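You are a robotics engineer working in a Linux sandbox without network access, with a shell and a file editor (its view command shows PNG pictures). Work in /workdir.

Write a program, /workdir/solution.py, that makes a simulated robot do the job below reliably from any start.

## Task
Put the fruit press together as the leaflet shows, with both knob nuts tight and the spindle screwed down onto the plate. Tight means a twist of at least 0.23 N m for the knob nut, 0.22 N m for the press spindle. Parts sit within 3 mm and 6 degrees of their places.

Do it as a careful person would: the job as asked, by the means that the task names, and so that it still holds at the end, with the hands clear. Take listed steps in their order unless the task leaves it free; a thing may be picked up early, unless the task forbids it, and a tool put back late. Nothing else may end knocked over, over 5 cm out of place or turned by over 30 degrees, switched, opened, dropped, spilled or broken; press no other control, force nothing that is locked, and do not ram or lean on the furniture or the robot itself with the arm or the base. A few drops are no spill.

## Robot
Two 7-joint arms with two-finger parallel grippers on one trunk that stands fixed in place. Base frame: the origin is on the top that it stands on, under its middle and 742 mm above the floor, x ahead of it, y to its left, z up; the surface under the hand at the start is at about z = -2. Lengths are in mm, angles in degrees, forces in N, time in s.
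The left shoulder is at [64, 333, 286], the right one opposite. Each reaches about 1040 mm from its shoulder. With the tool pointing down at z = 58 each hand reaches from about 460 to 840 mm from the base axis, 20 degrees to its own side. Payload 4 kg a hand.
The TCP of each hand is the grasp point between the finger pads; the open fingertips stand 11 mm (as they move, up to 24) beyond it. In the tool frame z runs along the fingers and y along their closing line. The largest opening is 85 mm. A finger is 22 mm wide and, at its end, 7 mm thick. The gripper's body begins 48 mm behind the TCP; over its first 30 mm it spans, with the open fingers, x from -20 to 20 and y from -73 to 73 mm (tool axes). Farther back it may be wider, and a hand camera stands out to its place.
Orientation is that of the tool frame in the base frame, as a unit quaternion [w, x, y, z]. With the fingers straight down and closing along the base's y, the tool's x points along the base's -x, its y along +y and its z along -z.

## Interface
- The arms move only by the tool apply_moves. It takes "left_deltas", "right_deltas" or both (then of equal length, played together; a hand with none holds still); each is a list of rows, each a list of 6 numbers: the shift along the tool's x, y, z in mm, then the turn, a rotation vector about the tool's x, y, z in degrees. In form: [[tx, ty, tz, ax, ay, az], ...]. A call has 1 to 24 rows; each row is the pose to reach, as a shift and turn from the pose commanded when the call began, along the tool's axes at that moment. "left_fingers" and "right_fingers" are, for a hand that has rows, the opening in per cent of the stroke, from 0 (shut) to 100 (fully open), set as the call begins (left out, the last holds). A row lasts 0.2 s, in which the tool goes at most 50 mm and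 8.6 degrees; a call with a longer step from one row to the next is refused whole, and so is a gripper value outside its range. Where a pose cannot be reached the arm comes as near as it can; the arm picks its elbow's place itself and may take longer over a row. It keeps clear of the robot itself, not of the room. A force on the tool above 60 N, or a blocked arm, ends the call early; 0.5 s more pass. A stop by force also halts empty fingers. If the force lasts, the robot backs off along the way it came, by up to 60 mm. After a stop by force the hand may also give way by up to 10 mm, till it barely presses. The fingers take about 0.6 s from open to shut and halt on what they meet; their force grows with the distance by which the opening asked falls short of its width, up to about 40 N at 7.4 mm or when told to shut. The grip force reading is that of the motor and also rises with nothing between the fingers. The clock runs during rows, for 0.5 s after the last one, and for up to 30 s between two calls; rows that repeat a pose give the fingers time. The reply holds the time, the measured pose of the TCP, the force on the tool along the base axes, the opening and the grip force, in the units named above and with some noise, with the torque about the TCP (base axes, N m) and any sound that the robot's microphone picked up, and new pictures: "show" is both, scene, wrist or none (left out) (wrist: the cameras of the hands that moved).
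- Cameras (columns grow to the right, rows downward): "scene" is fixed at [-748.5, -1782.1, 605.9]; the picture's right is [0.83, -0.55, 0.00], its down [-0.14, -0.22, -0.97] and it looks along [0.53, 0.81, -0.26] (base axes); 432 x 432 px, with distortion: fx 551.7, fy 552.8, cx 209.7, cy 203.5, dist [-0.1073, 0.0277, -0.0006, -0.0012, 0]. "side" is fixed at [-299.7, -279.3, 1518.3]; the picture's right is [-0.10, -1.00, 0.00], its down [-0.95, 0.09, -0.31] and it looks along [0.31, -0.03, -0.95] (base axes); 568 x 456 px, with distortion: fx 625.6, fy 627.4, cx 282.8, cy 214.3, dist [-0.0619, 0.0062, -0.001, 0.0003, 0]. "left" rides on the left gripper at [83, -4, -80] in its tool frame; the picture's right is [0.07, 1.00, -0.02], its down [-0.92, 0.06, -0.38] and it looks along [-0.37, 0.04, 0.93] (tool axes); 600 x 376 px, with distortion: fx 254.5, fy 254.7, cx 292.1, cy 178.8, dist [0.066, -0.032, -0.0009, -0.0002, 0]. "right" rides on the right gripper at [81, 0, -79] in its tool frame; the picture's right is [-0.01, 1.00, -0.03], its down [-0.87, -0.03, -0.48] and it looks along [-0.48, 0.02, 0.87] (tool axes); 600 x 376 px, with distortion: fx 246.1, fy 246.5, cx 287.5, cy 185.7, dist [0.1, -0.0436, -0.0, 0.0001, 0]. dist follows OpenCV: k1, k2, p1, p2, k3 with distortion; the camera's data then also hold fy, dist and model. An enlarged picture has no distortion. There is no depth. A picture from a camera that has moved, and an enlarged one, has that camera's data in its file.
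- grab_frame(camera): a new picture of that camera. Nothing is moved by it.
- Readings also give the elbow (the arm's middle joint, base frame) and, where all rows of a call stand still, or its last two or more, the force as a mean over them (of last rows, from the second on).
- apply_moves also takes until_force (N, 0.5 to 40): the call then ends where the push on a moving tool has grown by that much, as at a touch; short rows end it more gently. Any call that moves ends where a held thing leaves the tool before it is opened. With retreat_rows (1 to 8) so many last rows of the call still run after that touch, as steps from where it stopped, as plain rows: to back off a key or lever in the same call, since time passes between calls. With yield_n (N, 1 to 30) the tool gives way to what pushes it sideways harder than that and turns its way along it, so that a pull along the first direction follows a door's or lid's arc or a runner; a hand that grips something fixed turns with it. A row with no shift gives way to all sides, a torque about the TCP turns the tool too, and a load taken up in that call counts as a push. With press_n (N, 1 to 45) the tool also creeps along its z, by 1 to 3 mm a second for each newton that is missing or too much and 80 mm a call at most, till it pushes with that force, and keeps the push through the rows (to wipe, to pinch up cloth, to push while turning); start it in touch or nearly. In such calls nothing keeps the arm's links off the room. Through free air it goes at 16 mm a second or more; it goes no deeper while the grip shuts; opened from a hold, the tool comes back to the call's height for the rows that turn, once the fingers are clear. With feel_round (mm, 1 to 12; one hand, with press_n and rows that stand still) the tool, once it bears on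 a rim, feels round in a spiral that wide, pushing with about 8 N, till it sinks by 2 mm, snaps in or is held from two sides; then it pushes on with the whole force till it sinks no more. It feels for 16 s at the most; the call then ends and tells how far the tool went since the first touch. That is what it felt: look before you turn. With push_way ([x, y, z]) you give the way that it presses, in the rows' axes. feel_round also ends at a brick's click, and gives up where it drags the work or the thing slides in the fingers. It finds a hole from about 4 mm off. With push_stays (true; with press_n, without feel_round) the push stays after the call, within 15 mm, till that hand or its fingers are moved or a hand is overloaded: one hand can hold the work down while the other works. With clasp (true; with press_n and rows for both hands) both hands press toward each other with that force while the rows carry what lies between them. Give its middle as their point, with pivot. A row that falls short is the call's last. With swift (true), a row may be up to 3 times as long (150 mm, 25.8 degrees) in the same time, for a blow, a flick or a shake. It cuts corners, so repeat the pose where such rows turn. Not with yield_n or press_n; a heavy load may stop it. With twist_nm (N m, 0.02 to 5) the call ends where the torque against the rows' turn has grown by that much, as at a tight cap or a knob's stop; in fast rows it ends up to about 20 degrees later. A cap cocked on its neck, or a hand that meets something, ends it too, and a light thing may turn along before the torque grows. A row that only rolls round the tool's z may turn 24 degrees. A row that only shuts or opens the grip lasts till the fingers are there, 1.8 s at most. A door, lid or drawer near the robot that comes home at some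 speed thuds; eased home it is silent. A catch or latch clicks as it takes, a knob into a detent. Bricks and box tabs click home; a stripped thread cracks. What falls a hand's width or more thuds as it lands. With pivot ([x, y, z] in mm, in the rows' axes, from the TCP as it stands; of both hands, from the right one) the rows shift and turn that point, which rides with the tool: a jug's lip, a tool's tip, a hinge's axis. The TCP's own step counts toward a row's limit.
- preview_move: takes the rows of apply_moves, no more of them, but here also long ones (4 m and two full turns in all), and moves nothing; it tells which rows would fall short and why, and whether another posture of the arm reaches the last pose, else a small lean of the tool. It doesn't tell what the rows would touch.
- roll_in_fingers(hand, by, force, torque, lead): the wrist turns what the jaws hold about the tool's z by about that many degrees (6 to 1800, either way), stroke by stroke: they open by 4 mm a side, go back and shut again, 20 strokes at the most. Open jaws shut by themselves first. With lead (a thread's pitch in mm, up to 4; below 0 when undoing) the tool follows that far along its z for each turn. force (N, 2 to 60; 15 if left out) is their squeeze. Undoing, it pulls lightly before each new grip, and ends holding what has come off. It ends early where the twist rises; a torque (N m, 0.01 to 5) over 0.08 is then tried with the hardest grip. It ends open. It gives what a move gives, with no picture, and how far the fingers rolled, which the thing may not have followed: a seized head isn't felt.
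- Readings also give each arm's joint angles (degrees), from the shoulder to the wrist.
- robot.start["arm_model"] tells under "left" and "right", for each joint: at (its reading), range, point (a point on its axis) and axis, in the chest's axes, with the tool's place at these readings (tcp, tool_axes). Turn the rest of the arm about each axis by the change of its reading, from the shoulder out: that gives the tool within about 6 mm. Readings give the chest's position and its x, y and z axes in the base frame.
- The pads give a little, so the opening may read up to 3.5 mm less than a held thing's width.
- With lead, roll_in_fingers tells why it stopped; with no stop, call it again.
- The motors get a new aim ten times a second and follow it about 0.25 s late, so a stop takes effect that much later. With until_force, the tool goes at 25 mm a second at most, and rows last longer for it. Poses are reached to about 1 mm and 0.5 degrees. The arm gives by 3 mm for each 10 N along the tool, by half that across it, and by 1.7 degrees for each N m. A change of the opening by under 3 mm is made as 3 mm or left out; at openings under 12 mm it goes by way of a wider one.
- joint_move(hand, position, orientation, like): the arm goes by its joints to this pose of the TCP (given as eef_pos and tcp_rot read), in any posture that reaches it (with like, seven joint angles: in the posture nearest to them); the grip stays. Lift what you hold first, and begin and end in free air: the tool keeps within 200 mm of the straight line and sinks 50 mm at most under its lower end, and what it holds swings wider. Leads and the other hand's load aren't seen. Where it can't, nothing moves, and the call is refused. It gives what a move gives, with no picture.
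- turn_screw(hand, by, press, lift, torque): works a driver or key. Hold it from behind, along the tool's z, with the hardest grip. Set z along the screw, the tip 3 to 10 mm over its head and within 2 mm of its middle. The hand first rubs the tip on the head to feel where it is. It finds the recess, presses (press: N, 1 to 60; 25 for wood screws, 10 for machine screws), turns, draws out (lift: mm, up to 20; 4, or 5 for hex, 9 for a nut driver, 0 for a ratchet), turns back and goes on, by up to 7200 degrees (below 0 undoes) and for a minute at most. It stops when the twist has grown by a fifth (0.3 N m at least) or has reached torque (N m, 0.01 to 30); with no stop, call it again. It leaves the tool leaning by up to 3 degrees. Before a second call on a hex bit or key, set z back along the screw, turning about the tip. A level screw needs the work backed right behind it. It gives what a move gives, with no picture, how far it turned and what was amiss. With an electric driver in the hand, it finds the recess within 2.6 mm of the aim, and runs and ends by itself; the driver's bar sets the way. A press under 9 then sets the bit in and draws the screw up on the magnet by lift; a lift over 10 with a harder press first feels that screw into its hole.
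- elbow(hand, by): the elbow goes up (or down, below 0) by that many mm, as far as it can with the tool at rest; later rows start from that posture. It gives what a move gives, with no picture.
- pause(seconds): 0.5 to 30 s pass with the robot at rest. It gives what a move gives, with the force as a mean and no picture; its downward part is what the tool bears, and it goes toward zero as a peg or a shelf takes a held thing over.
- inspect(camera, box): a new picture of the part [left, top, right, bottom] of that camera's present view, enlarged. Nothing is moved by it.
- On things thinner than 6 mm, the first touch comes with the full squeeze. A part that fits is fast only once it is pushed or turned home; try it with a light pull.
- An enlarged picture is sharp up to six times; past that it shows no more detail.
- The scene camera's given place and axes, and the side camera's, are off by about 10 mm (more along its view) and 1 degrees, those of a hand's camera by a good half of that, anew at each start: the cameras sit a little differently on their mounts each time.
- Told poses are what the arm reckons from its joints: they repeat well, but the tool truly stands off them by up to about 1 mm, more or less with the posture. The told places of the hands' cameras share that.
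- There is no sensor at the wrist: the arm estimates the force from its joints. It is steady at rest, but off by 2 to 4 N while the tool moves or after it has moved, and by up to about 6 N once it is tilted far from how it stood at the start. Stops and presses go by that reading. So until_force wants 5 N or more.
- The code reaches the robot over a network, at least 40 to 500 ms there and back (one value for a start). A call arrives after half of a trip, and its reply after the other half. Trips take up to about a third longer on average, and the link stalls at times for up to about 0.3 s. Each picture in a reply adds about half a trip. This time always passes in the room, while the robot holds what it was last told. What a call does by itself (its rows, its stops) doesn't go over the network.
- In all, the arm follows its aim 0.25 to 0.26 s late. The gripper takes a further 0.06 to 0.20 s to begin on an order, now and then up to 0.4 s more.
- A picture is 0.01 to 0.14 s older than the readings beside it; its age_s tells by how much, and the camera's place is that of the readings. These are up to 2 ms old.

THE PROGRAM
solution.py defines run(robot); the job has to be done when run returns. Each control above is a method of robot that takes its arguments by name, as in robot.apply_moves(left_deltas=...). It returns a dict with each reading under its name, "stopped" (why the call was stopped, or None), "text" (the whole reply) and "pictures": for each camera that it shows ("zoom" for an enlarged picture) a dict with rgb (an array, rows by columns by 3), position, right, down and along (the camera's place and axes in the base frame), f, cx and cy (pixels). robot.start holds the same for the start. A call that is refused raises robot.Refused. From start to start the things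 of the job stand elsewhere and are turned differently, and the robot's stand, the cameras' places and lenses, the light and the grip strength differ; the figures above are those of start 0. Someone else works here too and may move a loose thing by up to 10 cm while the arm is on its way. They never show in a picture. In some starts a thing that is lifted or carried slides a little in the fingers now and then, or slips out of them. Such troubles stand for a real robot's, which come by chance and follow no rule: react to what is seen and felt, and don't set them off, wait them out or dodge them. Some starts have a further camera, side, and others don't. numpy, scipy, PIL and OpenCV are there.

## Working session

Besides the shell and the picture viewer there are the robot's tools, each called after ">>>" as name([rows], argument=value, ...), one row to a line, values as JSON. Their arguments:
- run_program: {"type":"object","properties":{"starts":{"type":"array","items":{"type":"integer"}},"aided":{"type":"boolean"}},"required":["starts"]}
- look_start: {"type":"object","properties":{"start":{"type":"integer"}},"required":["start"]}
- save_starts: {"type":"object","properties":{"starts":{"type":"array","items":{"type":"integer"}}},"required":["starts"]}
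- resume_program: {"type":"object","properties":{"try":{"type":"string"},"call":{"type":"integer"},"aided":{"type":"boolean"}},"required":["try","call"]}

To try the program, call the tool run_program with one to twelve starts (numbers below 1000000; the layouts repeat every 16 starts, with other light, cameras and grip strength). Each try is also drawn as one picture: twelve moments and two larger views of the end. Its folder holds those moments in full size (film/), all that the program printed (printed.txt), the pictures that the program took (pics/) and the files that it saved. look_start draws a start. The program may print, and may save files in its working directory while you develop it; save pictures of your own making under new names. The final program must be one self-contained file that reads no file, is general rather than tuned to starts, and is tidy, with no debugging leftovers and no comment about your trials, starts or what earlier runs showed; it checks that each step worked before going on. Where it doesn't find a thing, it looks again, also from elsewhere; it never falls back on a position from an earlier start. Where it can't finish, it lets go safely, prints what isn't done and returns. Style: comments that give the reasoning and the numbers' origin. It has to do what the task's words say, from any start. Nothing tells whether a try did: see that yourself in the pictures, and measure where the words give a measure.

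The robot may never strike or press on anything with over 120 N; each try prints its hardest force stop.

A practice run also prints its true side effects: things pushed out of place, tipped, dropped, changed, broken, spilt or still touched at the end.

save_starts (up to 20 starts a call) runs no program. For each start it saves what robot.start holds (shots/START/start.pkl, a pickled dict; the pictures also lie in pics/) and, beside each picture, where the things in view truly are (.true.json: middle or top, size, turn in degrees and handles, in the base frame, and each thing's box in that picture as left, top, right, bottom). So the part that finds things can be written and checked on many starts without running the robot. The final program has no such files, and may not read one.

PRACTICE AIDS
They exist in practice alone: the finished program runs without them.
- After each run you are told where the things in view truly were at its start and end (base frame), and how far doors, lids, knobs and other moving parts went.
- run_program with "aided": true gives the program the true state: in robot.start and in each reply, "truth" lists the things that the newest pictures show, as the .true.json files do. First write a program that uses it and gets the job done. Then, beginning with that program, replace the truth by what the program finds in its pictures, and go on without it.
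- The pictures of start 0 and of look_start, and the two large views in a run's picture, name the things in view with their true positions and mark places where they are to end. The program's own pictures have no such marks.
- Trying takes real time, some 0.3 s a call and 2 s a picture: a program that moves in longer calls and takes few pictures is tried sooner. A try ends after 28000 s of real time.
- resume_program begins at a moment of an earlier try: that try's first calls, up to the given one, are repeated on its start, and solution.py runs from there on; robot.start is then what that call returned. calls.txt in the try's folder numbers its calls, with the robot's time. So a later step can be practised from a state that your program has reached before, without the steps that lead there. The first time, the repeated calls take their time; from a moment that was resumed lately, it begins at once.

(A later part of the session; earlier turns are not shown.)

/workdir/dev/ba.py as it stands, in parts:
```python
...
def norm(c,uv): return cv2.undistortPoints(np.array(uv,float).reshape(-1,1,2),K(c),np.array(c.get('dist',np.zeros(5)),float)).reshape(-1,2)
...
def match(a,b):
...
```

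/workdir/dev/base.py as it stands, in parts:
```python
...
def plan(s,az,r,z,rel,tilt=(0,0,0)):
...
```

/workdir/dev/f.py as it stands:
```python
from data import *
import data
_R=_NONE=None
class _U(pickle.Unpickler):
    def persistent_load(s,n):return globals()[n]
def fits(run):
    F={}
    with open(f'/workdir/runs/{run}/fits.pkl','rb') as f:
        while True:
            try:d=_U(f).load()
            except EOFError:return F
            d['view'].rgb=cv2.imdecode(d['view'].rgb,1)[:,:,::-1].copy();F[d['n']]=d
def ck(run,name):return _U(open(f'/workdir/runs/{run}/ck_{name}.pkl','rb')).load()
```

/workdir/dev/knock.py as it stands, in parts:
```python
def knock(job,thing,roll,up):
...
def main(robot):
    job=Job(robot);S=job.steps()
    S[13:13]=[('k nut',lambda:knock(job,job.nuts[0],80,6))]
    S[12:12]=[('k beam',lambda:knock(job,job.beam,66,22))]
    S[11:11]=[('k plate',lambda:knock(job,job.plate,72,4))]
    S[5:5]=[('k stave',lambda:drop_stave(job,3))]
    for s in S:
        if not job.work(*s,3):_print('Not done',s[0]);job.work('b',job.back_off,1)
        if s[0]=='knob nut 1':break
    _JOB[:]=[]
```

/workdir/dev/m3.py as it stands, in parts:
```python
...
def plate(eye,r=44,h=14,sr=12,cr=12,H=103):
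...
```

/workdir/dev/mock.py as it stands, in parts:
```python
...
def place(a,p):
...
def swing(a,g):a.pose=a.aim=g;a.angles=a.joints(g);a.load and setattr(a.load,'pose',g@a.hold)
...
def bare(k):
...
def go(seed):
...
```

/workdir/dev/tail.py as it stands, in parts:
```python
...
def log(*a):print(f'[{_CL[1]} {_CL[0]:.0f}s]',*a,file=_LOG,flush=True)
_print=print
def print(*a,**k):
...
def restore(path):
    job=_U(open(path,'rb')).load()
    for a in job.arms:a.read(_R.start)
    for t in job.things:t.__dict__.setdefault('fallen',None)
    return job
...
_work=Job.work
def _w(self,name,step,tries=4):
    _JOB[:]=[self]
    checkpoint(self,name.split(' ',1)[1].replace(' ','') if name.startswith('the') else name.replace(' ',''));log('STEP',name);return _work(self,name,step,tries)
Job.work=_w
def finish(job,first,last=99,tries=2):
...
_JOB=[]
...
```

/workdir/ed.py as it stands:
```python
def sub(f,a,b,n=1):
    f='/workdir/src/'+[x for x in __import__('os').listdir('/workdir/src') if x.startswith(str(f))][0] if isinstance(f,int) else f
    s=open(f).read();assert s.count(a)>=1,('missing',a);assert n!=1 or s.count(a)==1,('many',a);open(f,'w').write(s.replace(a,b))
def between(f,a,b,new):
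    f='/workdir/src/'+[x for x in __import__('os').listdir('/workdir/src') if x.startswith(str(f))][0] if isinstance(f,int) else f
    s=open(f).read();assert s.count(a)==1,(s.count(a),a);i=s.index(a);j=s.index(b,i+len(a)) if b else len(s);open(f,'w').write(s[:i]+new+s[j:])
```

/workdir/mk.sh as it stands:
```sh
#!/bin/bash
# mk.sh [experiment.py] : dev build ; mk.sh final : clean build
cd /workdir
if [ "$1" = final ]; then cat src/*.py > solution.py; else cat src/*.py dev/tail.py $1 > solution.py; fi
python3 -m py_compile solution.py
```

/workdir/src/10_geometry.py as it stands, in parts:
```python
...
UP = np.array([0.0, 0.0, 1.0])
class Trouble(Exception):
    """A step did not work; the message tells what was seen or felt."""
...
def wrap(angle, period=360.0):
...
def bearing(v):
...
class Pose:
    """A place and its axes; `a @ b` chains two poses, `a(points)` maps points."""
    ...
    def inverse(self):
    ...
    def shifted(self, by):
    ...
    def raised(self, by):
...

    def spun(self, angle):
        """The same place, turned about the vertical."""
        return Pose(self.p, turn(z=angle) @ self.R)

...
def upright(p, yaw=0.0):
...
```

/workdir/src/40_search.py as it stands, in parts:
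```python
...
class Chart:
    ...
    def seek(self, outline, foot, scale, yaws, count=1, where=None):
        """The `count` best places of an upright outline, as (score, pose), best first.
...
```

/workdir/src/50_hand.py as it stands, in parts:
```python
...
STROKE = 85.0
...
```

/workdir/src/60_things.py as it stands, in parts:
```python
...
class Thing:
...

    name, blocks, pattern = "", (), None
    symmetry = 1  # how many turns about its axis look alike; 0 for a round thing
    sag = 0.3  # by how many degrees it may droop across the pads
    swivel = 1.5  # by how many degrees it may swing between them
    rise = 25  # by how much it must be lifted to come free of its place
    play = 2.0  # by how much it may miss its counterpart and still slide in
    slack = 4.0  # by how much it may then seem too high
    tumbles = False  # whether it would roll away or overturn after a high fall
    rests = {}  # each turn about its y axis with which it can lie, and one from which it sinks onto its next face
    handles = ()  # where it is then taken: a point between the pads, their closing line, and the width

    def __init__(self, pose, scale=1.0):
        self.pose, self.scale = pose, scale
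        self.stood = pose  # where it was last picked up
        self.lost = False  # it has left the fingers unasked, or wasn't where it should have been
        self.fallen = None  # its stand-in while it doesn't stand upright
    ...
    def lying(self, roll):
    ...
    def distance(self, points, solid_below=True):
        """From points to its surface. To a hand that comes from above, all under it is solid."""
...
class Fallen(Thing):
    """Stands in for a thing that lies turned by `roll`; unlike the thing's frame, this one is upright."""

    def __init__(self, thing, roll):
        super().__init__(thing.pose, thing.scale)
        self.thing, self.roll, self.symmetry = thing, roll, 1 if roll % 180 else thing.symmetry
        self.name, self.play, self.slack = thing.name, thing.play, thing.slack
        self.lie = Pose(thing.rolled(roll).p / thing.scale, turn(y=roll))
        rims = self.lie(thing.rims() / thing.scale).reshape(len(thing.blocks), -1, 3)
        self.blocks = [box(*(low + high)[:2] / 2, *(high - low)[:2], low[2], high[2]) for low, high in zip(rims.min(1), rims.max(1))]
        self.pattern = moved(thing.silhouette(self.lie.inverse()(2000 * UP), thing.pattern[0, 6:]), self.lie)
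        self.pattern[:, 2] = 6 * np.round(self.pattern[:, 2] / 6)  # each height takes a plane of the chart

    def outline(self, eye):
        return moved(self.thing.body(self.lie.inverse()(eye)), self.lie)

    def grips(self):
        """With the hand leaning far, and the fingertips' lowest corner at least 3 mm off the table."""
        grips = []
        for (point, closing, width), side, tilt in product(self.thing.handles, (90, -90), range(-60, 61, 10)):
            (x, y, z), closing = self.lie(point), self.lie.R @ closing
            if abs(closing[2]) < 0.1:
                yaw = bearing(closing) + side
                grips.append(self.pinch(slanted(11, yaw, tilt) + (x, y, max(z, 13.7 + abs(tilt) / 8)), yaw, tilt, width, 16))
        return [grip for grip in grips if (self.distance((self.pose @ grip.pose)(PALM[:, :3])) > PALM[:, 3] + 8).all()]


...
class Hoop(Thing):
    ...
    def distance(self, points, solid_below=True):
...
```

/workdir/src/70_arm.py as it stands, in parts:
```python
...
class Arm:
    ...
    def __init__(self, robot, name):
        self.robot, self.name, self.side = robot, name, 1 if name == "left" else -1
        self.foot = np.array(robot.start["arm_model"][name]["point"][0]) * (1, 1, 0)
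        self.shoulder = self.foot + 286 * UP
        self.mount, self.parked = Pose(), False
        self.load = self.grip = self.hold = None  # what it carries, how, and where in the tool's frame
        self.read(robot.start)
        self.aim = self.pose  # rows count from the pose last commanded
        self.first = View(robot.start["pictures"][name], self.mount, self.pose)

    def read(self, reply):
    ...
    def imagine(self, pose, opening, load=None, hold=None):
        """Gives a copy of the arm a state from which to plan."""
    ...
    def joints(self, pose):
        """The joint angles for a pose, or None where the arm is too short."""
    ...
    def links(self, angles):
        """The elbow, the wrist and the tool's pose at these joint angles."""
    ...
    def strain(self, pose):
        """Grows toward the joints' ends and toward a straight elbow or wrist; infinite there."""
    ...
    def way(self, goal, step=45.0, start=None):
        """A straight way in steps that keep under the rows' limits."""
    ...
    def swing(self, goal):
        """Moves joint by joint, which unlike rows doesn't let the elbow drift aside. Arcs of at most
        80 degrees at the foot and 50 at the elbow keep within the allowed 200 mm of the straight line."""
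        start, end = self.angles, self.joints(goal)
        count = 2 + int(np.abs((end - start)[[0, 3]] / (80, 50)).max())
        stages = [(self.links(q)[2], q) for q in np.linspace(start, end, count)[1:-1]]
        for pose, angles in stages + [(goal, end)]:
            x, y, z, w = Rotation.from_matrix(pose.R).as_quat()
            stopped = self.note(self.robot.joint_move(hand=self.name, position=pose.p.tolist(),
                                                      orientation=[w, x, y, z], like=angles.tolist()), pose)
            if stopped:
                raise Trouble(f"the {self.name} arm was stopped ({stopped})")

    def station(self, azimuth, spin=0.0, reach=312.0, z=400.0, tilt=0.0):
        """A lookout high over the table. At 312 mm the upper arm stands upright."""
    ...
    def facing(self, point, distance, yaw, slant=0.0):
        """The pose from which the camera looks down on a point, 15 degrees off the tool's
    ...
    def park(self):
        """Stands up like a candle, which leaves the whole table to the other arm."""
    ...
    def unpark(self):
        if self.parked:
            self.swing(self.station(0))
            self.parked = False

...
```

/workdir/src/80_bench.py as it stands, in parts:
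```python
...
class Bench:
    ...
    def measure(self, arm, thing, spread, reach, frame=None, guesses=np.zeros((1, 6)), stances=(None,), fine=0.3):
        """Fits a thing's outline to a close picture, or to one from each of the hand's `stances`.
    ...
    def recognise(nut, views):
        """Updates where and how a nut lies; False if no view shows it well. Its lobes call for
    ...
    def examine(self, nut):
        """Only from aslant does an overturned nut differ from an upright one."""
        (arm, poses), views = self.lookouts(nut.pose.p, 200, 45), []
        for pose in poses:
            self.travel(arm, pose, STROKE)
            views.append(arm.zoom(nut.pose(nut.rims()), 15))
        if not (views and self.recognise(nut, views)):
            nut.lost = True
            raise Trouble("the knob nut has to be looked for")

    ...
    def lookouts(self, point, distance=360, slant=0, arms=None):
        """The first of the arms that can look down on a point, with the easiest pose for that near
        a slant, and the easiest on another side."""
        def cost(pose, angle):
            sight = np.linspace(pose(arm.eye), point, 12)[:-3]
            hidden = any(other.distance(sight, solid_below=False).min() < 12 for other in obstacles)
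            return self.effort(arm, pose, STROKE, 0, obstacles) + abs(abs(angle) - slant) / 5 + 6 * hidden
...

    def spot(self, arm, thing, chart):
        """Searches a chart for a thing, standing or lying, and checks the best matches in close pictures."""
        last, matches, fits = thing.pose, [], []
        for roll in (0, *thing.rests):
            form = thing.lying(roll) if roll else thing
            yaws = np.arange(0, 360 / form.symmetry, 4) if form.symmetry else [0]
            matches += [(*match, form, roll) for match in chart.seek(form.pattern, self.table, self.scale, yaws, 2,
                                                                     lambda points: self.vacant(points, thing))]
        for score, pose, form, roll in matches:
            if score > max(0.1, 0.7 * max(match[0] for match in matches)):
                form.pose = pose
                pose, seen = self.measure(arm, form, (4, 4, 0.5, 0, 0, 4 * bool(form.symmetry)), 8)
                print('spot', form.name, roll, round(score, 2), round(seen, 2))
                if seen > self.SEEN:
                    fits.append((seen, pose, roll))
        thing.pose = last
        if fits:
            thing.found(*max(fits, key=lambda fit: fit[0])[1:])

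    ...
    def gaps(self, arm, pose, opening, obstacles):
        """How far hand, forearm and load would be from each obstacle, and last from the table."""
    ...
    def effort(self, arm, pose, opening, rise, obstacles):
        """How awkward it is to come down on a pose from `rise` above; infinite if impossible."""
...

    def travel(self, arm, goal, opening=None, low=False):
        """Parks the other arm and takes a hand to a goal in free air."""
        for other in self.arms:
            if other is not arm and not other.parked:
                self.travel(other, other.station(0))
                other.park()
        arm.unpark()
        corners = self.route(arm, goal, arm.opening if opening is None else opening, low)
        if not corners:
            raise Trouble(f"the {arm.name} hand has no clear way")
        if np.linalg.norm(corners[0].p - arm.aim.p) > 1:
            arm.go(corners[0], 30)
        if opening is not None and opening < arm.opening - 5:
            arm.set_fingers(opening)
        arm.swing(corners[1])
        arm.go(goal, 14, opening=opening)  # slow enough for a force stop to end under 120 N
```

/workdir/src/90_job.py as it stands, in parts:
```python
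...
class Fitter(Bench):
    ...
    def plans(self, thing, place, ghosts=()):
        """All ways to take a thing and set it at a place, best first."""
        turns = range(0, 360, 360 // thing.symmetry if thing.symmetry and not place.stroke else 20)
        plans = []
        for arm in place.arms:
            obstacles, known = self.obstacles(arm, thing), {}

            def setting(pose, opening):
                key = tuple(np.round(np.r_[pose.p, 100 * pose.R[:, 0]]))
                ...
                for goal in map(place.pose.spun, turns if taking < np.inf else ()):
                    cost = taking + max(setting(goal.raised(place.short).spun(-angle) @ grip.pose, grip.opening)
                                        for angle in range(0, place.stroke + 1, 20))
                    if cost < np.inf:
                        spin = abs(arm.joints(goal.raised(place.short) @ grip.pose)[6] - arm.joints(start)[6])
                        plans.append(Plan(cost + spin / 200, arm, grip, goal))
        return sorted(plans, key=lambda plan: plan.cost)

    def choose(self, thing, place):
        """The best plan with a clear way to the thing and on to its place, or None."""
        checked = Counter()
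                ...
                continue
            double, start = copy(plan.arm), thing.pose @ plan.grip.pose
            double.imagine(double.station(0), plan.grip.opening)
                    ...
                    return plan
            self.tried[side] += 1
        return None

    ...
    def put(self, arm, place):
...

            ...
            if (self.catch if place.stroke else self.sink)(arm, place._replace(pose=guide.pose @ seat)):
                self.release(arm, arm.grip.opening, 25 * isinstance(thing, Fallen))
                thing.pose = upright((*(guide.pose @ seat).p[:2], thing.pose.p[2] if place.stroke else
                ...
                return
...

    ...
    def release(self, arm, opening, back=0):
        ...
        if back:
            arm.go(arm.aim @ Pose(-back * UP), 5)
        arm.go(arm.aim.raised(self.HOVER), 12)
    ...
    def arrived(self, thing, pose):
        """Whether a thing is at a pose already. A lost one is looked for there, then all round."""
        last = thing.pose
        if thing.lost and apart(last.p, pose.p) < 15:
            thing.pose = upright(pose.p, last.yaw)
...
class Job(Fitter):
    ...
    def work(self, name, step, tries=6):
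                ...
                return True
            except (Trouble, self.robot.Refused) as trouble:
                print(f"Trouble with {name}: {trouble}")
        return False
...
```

```bash
cd /workdir && cat > e.py <<'E'
from ed import *
between(80,'''        def cost(pose, angle):''','''    def spot(self''','''        def cost(yaw, angle):
            pose = arm.facing(point, distance, yaw, angle)
            sight = np.linspace(pose(arm.eye), point, 12)[:-3]
            hidden = any(other.distance(sight, solid_below=False).min() < 12 for other in obstacles)
            return self.effort(arm, pose, STROKE, 0, obstacles) + abs(abs(angle) - slant) / 5 + 6 * hidden
        for arm in arms or self.arms:
            obstacles, poses = self.obstacles(arm), []
            sides = [min((cost(yaw, angle), yaw, angle) for angle in range(-45, 31, 15)) for yaw in range(0, 360, 20)]
            for pose in [arm.facing(point, distance, *side) for effort, *side in sorted(sides) if effort < np.inf]:
                wanted = not poses or len(poses) == 1 and abs(wrap(pose.yaw - poses[0].yaw)) > 75
                if wanted and self.accessible(arm, pose, STROKE):
                    poses.append(pose)
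            if poses:
                return arm, poses
        raise Trouble("neither hand can get to where it would have to look from")

''')
between(80,'''        last, matches, fits = thing.pose, [], []''','''        thing.pose = last
        if fits:''','''        def bare(points):
            return np.min([other.distance(points + 5 * UP, solid_below=False) for other in self.obstacles(arm, thing)], axis=0) > 3
        last, matches, fits = thing.pose, [], []
        for roll in (0, *thing.rests):
            form = thing.lying(roll) if roll else thing
            yaws = np.arange(0, 360 / form.symmetry, 4) if form.symmetry else [0]
            matches += [(*match, form, roll) for match in chart.seek(form.pattern, self.table, self.scale, yaws, 2, bare)]
        for score, pose, form, roll in matches:
            if score > max(0.1, 0.7 * max(match[0] for match in matches)):
                form.pose = pose
                pose, seen = self.measure(arm, form, (4, 4, 0.5, 0, 0, 4 * bool(form.symmetry)), 8)
                print('spot', form.name, roll, round(score, 2), round(seen, 2))
                if seen > (0.55 if roll else self.SEEN):  # any corner supports half of a silhouette
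                    fits.append((seen, pose, roll))
''')
between(80,'''    def travel(self''','''        if np.linalg.norm(corners[0].p''','''    def accessible(self, arm, pose, opening):
        """Whether the empty hand has a clear way between its home and a pose."""
        double = copy(arm)
        double.imagine(arm.home, opening)
        return bool(self.route(double, pose, opening))

    def travel(self, arm, goal, opening=None, low=False):
        """Parks the other arm and takes a hand to a goal in free air, if need be by way of its home."""
        for other in self.arms:
            if other is not arm and not other.parked:
                self.travel(other, other.home)
                other.park()
        arm.unpark()
        route = partial(self.route, arm, goal, arm.opening if opening is None else opening, low)
        corners = route()
        if not corners and goal is not arm.home:
            self.travel(arm, arm.home)
            corners = route()
        if not corners:
            raise Trouble(f"the {arm.name} hand has no clear way")
''')
sub(70,'''        self.mount, self.parked = Pose(), False
''','''        self.home, self.mount, self.parked = self.station(0), Pose(), False
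''')
sub(70,"self.swing(self.station(0))","self.swing(self.home)")
between(70,'''        """Moves joint by joint''','''        stages = [''','''        """Moves joint by joint, which unlike rows doesn't let the elbow drift aside. Arcs of at most
        80 degrees at the foot and 50 at the elbow keep within the allowed 200 mm of the straight line;
        one that would dip by nearly the allowed 50 mm is split too."""
        start, end = self.angles, self.joints(goal)
        heights = [self.links(q)[2].p[2] for q in np.linspace(start, end, 9)]
        dip = min(heights[0], heights[-1]) - min(heights)
        count = 2 + int(max(*np.abs(end - start)[[0, 3]] / (80, 50), dip / 35))
''')
between(90,'''            double, start = copy(plan.arm)''','''            self.tried[side] += 1''','''            arm, grip, double = plan.arm, plan.grip, copy(plan.arm)
            start, end = thing.pose @ grip.pose, plan.goal @ grip.pose
            double.imagine(start.raised(thing.rise + 30), grip.width, thing, grip.pose.inverse())
            if (self.accessible(arm, start.raised(self.HOVER), grip.opening)
                    and self.route(double, end.raised(place.gate + 25), grip.width)):
                return plan
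''')
sub(90,'''        last = thing.pose
        if thing.lost and apart''','''        last = (thing.fallen or thing).pose
        if thing.lost and apart''')
E
python3 e.py; grep -n "station(0)" src/*.py; cat > dev/t1.py <<'E'
from f import *
job=ck('074_start37','plate');F=fits('074_start37');d=F[200];arm=[a for a in job.arms if a.name=='left'][0]
for a in job.arms:a.home=a.station(0)
pose=d['view'].tool;pose=(pose@Pose(-25*UP)).raised(70);arm.imagine(pose,41)
job.plate.fallen=None;job.plate.pose=upright((528,-334,job.table))
t=time.time();a,P=job.lookouts(job.plate.pose.p,arms=[arm]+job.arms);print(time.time()-t)
for p in P:print(a.name,p.p,p.yaw,bool(job.route(arm,p,85)),time.time()-t)
print(bool(job.route(arm,arm.home,41)))
E
cd dev && timeout 300 python3 t1.py
```

```text
src/70_arm.py:12:        self.home, self.mount, self.parked = self.station(0), Pose(), False
0.30002760887145996
left [ 434.18 -261.95  234.35] -40.00000000000002 False 1.6738266944885254
left [ 517.65 -245.87  246.61] 100.0 False 3.253459930419922
False
```

```bash
cd /workdir && cat >> dev/t1.py <<'E'
obs=job.obstacles(arm);print(job.gaps(arm,pose,41,obs).round())
for veer in(0,1):
  home = arm.station((1 - veer) * bearing(pose.p - arm.foot), z=pose.p[2]).p - pose.p
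  for h in (305,365):
    for share in (0,.2,.5):
        x=pose.shifted(share*home).raised(h-pose.p[2]);q=arm.joints(x)
        b=arm.joints(arm.station(0));ac=[arm.links(k)[2] for k in np.linspace(q,b,30)]
        g=np.array([job.gaps(arm,p,41,obs) for p in arm.way(x,20)]);i=g.min(0).argmin()
        print(veer,h,share,q.round(),round(arm.strain(x),1),all(map(arm.reaches,arm.way(x,20))),g.min().round(),type((obs+[0])[i]).__name__,min(job.gaps(arm,p,41,obs).min() for p in ac).round())
print(arm.joints(arm.home))
E
cd dev && timeout 300 python3 t1.py
```

```text
0.2894139289855957
left [ 434.18 -261.95  234.35] -40.00000000000002 False 1.635138988494873
left [ 517.65 -245.87  246.61] 100.0 False 3.1881911754608154
False
[40. 40. 40. 40. 40. 40. 40. 40. 40. 40. 40. 40. 40. 40. 40. 40. 40. 40. 40. 40. -2. 40. 40.]
0 305 0 [ 80.  61.   0.  41.  70.  77. -98.] 1.6 True -2.0 ParkedArm -2.0
0 305 0.2 [  84.   48.    0.   70.   73.   75. -114.] 1.5 True -22.0 ParkedArm -17.0
0 305 0.5 [  91.   34.    0.   98.   73.   76. -130.] 1.6 True -22.0 ParkedArm -5.0
0 365 0 [ 80.  59.   0.  34.  68.  80. -89.] 1.7 True -2.0 ParkedArm -2.0
0 365 0.2 [  84.   44.    0.   65.   71.   78. -106.] 1.4 True -22.0 ParkedArm -17.0
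0 365 0.5 [  91.   29.    0.   94.   71.   79. -121.] 1.5 True -22.0 ParkedArm -5.0
1 305 0 [ 80.  61.   0.  41.  70.  77. -98.] 1.6 True -2.0 ParkedArm -2.0
1 305 0.2 [  80.   42.    0.   82.   76.   70. -120.] 1.5 True -4.0 ParkedArm 16.0
1 305 0.5 [  78.   22.    0.  122.   85.   66. -141.] 1.9 True -4.0 ParkedArm 13.0
1 365 0 [ 80.  59.   0.  34.  68.  80. -89.] 1.7 True -2.0 ParkedArm -2.0
1 365 0.2 [  80.   38.    0.   78.   73.   72. -111.] 1.4 True -4.0 ParkedArm 40.0
1 365 0.5 [  78.   15.    0.  117.   80.   67. -128.] 1.7 True -4.0 ParkedArm 39.0
[-0.   -0.31  0.   89.82  0.   90.49 -0.  ]
```

```bash
cd /workdir && cat > e.py <<'E'
from ed import *
sub(60,'''    tumbles = False  # whether''','''    retreat = 0  # by how much the open fingers must be drawn back before they can be lifted off it
    tumbles = False  # whether''')
sub(60,'''this one is upright."""

''','''this one is upright."""

    retreat = 25

''')
sub(90,'''                    cost = taking + max(setting(goal.raised(place.short).spun(-angle) @ grip.pose, grip.opening)
                                        for angle in range(0, place.stroke + 1, 20))
''','''                    ends = [goal.raised(place.short).spun(-angle) @ grip.pose.drawn_back(back)
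                            for angle in range(0, place.stroke + 1, 20) for back in {0, thing.retreat}]
                    cost = taking + max(setting(end, grip.opening) for end in ends)
''')
sub(90,'''                        spin = abs(arm.joints(goal.raised(place.short) @ grip.pose)[6] - arm.joints(start)[6])
''','''                        spin = abs(arm.joints(ends[0])[6] - arm.joints(start)[6])
''')
sub(90,'''for back in {0, thing.retreat}]''','''for back in sorted({0, thing.retreat})]''')
sub(10,'''    def spun(self''','''    def drawn_back(self, by):
        return self @ Pose(-by * UP)

    def spun(self''')
sub(90,'''                    and self.route(double, end.raised(place.gate + 25), grip.width)):
''','''                    and self.route(double, end.raised(place.gate + 25), grip.width)
                    and self.accessible(arm, end.drawn_back(thing.retreat).raised(self.HOVER), grip.opening)):
''')
sub(90,'''"""The best plan with a clear way to the thing and on to its place, or None."""''','''"""The best plan with a clear way to the thing, on to its place and away from there, or None."""''')
sub(90,"25 * isinstance(thing, Fallen))","thing.retreat)")
sub(90,"arm.go(arm.aim @ Pose(-back * UP), 5)","arm.go(arm.aim.drawn_back(back), 5)")
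sub(90,'''            except (Trouble, self.robot.Refused) as trouble:
''','''            except Exception as trouble:  # whatever it is, the hands must still be brought clear in the end
''')
sub('dev/tail.py',"return _work(self,name,step,tries)","""
    def traced():
        try:step()
        except (Trouble,_R.Refused):raise
        except Exception:log(traceback.format_exc());_print('CRASH',traceback.format_exc()[-200:]);raise
    return _work(self,name,traced,tries)""")
sub('dev/tail.py',"log('STEP',name);\n","log('STEP',name)\n")
sub('dev/tail.py',"for a in job.arms:a.read(_R.start)","for a in job.arms:a.read(_R.start);a.home=a.station(0)")
sub(80,"if not (views and self.recognise(nut, views)):","if not self.recognise(nut, views):")
E
python3 e.py; ./mk.sh; cat dev/mock.py
```

```text
from cal import *
import copy,data,builtins
G=data.__dict__
G['print']=lambda *a,**k:None
BASE={}
BASE=BY
def place(a,p):
    q=a.joints(p)
    if q is None or not a.reaches(p):raise Trouble('MOCK unreachable')
    if abs(q[6])>175:raise Trouble('MOCK q7')
    a.pose=a.aim=p;a.angles=q
    if a.load:a.load.pose=p@a.hold
def follow(a,poses,opening=None,**k):
    if opening is not None:a.opening=min(opening,85)
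    for p in poses[::3]+poses[-1:]:place(a,p)
Arm.follow=follow
def swing(a,g):a.pose=a.aim=g;a.angles=a.joints(g);a.load and setattr(a.load,'pose',g@a.hold)
Arm.swing=swing
Arm.trim=lambda a,g,w=0:place(a,g)
Arm.shut=lambda a,t,g:setattr(a,'opening',g.width)
Arm.zoom=lambda *a:object()
def measure(s,arm,thing,spread,reach,frame=None,guesses=None,stances=(None,),fine=0):
    for st in stances:
        if st:arm.go(st,25)
    return thing.pose,1.0
Bench.measure=measure
Bench.visible=lambda *a:np.zeros((20,9))
G['settle']=lambda tr,V,sp,r:(np.zeros(len(sp)),[0]*len(V));G['weakest']=lambda *a:1
def sink(s,arm,pl):place(arm,pl.pose.raised(pl.short)@arm.hold.inverse());return True
def catch(s,arm,pl):
    for a in range(0,pl.stroke+1,20):place(arm,pl.pose.spun(-a)@arm.hold.inverse())
    return True
Fitter.sink,Fitter.catch=sink,catch
def tighten(s,thing,seat):
    arm=s.arms[0];grip=min(thing.grips(), key=lambda grip: (grip.cost, abs(grip.pose.yaw)))
    thing.pose=upright((*thing.pose.p[:2],seat),bearing(thing.pose.p-arm.foot)+90);s.travel(arm,(thing.pose@grip.pose).raised(38),grip.opening)
    for a in range(0,181,30):
        place(arm,thing.pose.spun(-a)@grip.pose)
        g=s.gaps(arm,arm.pose,grip.opening,[o for o in s.obstacles(arm,thing) if not isinstance(o,(Press,Beam))])
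        if g.min()<3:s.notes.append(f'tighten gap {g.min():.0f}')
    s.release(arm,grip.opening)
Fitter.tighten=tighten
def true_basket(s,lee):
    arm=s.arms[0];seat=s.press.at(z=Press.FLOOR+s.SHOULDERS);s.see_basket(arm,seat)
    if lee>1:return
    R=s.rng
    s.press_hoop(arm,seat,R.uniform(0,360),24);s.pinch_basket(arm,seat,R.uniform(0,360));s.centre_basket(arm,seat)
    top=s.staves[R.integers(8)].pose(s.staves[0].height*UP);s.wipe_stave(arm,top,top+1);s.see_basket(arm,seat)
Job.true_basket=true_basket
_take=Fitter.take
def take(s,t,p):
    if p.arm is not s.arms[0]:s.notes.append('helper')
    if p.cost>25:s.notes.append(f'{t.name} cost {p.cost:.0f}')
    _take(s,t,p)
Fitter.take=take
_so=Fitter.stopovers
def so(s,t):return _so(s,t)
Fitter.stopovers=so
def gap(a,b):return min(a.distance(b.pose(b.rims())*(1,1,0)+a.pose.p[2]*UP).min(),b.distance(a.pose(a.rims())*(1,1,0)+b.pose.p[2]*UP).min())
class R:Refused=ZeroDivisionError
def bare(k):
    f=f'/workdir/dev/bare{k}.npy'
    if not os.path.exists(f):
        j,V=allviews(BY[k]);np.save(f,Chart(V,(-160,-950),(900,950)).bare(j.table))
    return np.load(f)
def form(t):
    r=getattr(t,'true',0);t.found(upright((*t.pose.p[:2],t.floor),t.pose.yaw) if r else t.pose,r);return True
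Bench.recognise=lambda s,nut,views:form(nut)
Bench.spot=Bench.spot_nut=Bench.spot_holder=lambda s,arm,t,c:form(t)
Arm.look=lambda a:a.first
_tip=Job.tip_up
def tip(s,t):
    s.notes.append('tip');_tip(s,t);t.true=90*(t.true==180)
Job.tip_up=tip
_de=Job.detour
def de(s,t,p):s.notes.append('detour');return _de(s,t,p)
Job.detour=de
_skim=Fitter.skim
def skim(s,arm,goal):
    a=apart(arm.aim.p,goal.p);_skim(s,arm,goal);s.sk.append(f'{arm.load.name[-4:-2]}{a:.0f}>{apart(arm.aim.p,goal.p):.0f}')
Fitter.skim=skim
def layout(seed):
    rng=np.random.default_rng(seed);j=ck(BASE[seed%16],'stavering');j.rng=rng;j.notes=[];j.sk=[];j.robot=R
    for t in j.things:t.lost=False;t.fallen=None;t.stood=t.pose
    j.chart=Chart([],(-160,-950),(900,950))
    free=[t for t in j.things if isinstance(t,(Ring,Beam,Plate,Hoop,Rack,Block,Nut,Leaflet))]
    kids={t:[o for o in j.things if isinstance(t,Rack) and isinstance(o,Stave) or isinstance(t,Block) and isinstance(o,Spindle)] for t in free}
    fixed=[j.things[0]]+[Column(Pose(a.foot)) for a in j.arms]
    def move(t,d,yaw):
        M=Pose(t.pose.p+d,turn(z=yaw))@Pose(t.pose.p).inverse()
        for o in [t]+kids.get(t,[])+(j.studs if t is j.press else []):o.pose=M@o.pose
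    def ok(t):
        return all(gap(t,o)>(-5 if o in fixed else 25 if not isinstance(o,Leaflet) and not isinstance(t,Leaflet) else 0) for o in free+fixed+[j.press] if o is not t) and t.pose.p[0]>-30
    if seed>=16:
        for t in [j.press]+list(rng.permutation(free)):
            for _ in range(12):
                k=0.4 if isinstance(t,(Press,Leaflet)) else 1
                d,yaw=np.r_[rng.uniform(-70,70,2),0]*k,rng.uniform(-30,30)*k;move(t,d,yaw)
                if ok(t):break
                move(t,-d,-yaw)
    j.chart.bare=lambda z:bare(seed%16);j.map_table()
    a=j.arms[0];swing(a,a.station(0))
    return j,free,fixed
def go(seed):
    j,_,_=layout(seed);msgs=[]
    G['print']=lambda *a,**k:str(a[0]).startswith('Trouble') and msgs.append(a[0][13:])
    steps=[('posts',j.gauge_posts)]+j.steps()[1:]
    def fall(n):
        if isinstance(n,int):j.sort_staves(n);j.sk.append(f'n{n}');n=j.staves[n]
        n.true=int(j.rng.choice(list(n.rests)));f=n.lying(n.true);n.floor=j.table
        while True:
            p=j.press.pose.p+j.rng.uniform()*(n.pose.p-j.press.pose.p)*(1,1,0)+j.rng.normal(size=3)*(1,1,0)*(150 if isinstance(n,Nut) else 70)
            P=upright(p,j.rng.uniform(0,360))
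            if j.clutter.query(p[:2])[0]>10 and min(o.distance(P(np.vstack([f.rims(),f.rims()/2]))).min() for o in j.obstacles(j.arms[0],n))>1:break
        n.pose=P;n.lost=True;j.sk.append(f'fell{n.true}@{p[0]:.0f},{p[1]:.0f}')
    K=os.environ.get('FALL')
    if K:
        n=int(j.rng.integers(8));i,t={'n':(13,j.nuts[0]),'p':(11,j.plate),'b':(12,j.beam),'s':(2+n,n)}[K]
        steps=steps[:i]+[('f',partial(fall,t))]+steps[i:max(i+1,10)]
    while steps and j.work(*steps[0],4):del steps[0]
    return j,steps,msgs
if __name__=='__main__':
    if sys.argv[1]=='gaps':
        for k in range(16):
            j,free,fixed=layout(k);A=free+[j.press];L=[t for t in A if isinstance(t,Leaflet)][0];A.remove(L)
            print(k,round(min(gap(a,b) for a in A for b in A if a is not b)),round(min(gap(a,b) for a in A for b in fixed)),round(min(gap(a,L) for a in A)),round(gap(j.press,L)),end=' | ')
    else:
        for seed in range(*map(int,sys.argv[1:])):
            t=time.time();j,steps,msgs=go(seed)
            print(seed,'FAIL' if steps else 'ok',round(time.time()-t),dict(Counter(j.notes)) or '',dict(Counter(msgs)) or '',*(j.sk if steps or os.environ.get('SK') else ()),flush=True)
```

```bash
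cd /workdir/dev && (timeout 550 python3 mock.py 0 16 2 > /tmp/m0 2>&1 & timeout 550 python3 mock.py 1 16 2 > /tmp/m1 2>&1; wait; cat /tmp/m0 /tmp/m1 | cut -c1-200)
```

```text
0 FAIL 1  {"posts: 'Arm' object has no attribute 'home'": 4}
2 FAIL 1  {"posts: 'Arm' object has no attribute 'home'": 4}
4 FAIL 1  {"posts: 'Arm' object has no attribute 'home'": 4}
6 FAIL 1  {"posts: 'Arm' object has no attribute 'home'": 4}
8 FAIL 1  {"posts: 'Arm' object has no attribute 'home'": 4}
10 FAIL 1  {"posts: 'Arm' object has no attribute 'home'": 4}
12 FAIL 1  {"posts: 'Arm' object has no attribute 'home'": 4}
14 FAIL 1  {"posts: 'Arm' object has no attribute 'home'": 4}
1 FAIL 1  {"posts: 'Arm' object has no attribute 'home'": 4}
3 FAIL 1  {"posts: 'Arm' object has no attribute 'home'": 4}
5 FAIL 1  {"posts: 'Arm' object has no attribute 'home'": 4}
7 FAIL 1  {"posts: 'Arm' object has no attribute 'home'": 4}
9 FAIL 1  {"posts: 'Arm' object has no attribute 'home'": 4}
11 FAIL 1  {"posts: 'Arm' object has no attribute 'home'": 4}
13 FAIL 1  {"posts: 'Arm' object has no attribute 'home'": 4}
15 FAIL 1  {"posts: 'Arm' object has no attribute 'home'": 4}
```

```bash
cd /workdir/dev && sed -i 's/^    j.chart=Chart(\[\],(-160,-950),(900,950))/&\n    for a in j.arms:a.home=a.station(0)/' mock.py && (timeout 550 python3 mock.py 0 16 2 > /tmp/m0 2>&1 & timeout 550 python3 mock.py 1 16 2 > /tmp/m1 2>&1; wait; cat /tmp/m0 /tmp/m1 | cut -c1-200)
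```

```text
0 ok 24  
2 ok 46  
4 ok 43 {'detour': 1, 'helper': 1} 
6 ok 34  
8 ok 31  
10 ok 26  
12 ok 57 {'detour': 1, 'helper': 1} 
14 ok 28  
1 ok 34  
3 ok 31  
5 ok 29 {'helper': 1} 
7 ok 28  
9 ok 26  
11 ok 41 {'detour': 2, 'helper': 2} 
13 ok 26 {'stave cost 26': 1, 'helper': 2} 
15 ok 29  
```

```bash
cd /workdir && python3 - <<'E'
from ed import *
sub('dev/knock.py',"job.beam,66,22","job.beam,86,48")
sub('dev/knock.py',"""        if s[0]=='knob nut 1':break
    _JOB[:]=[]""","")
E
./mk.sh dev/knock.py && cp -r src src_bak4
```

```text
(no output)
```

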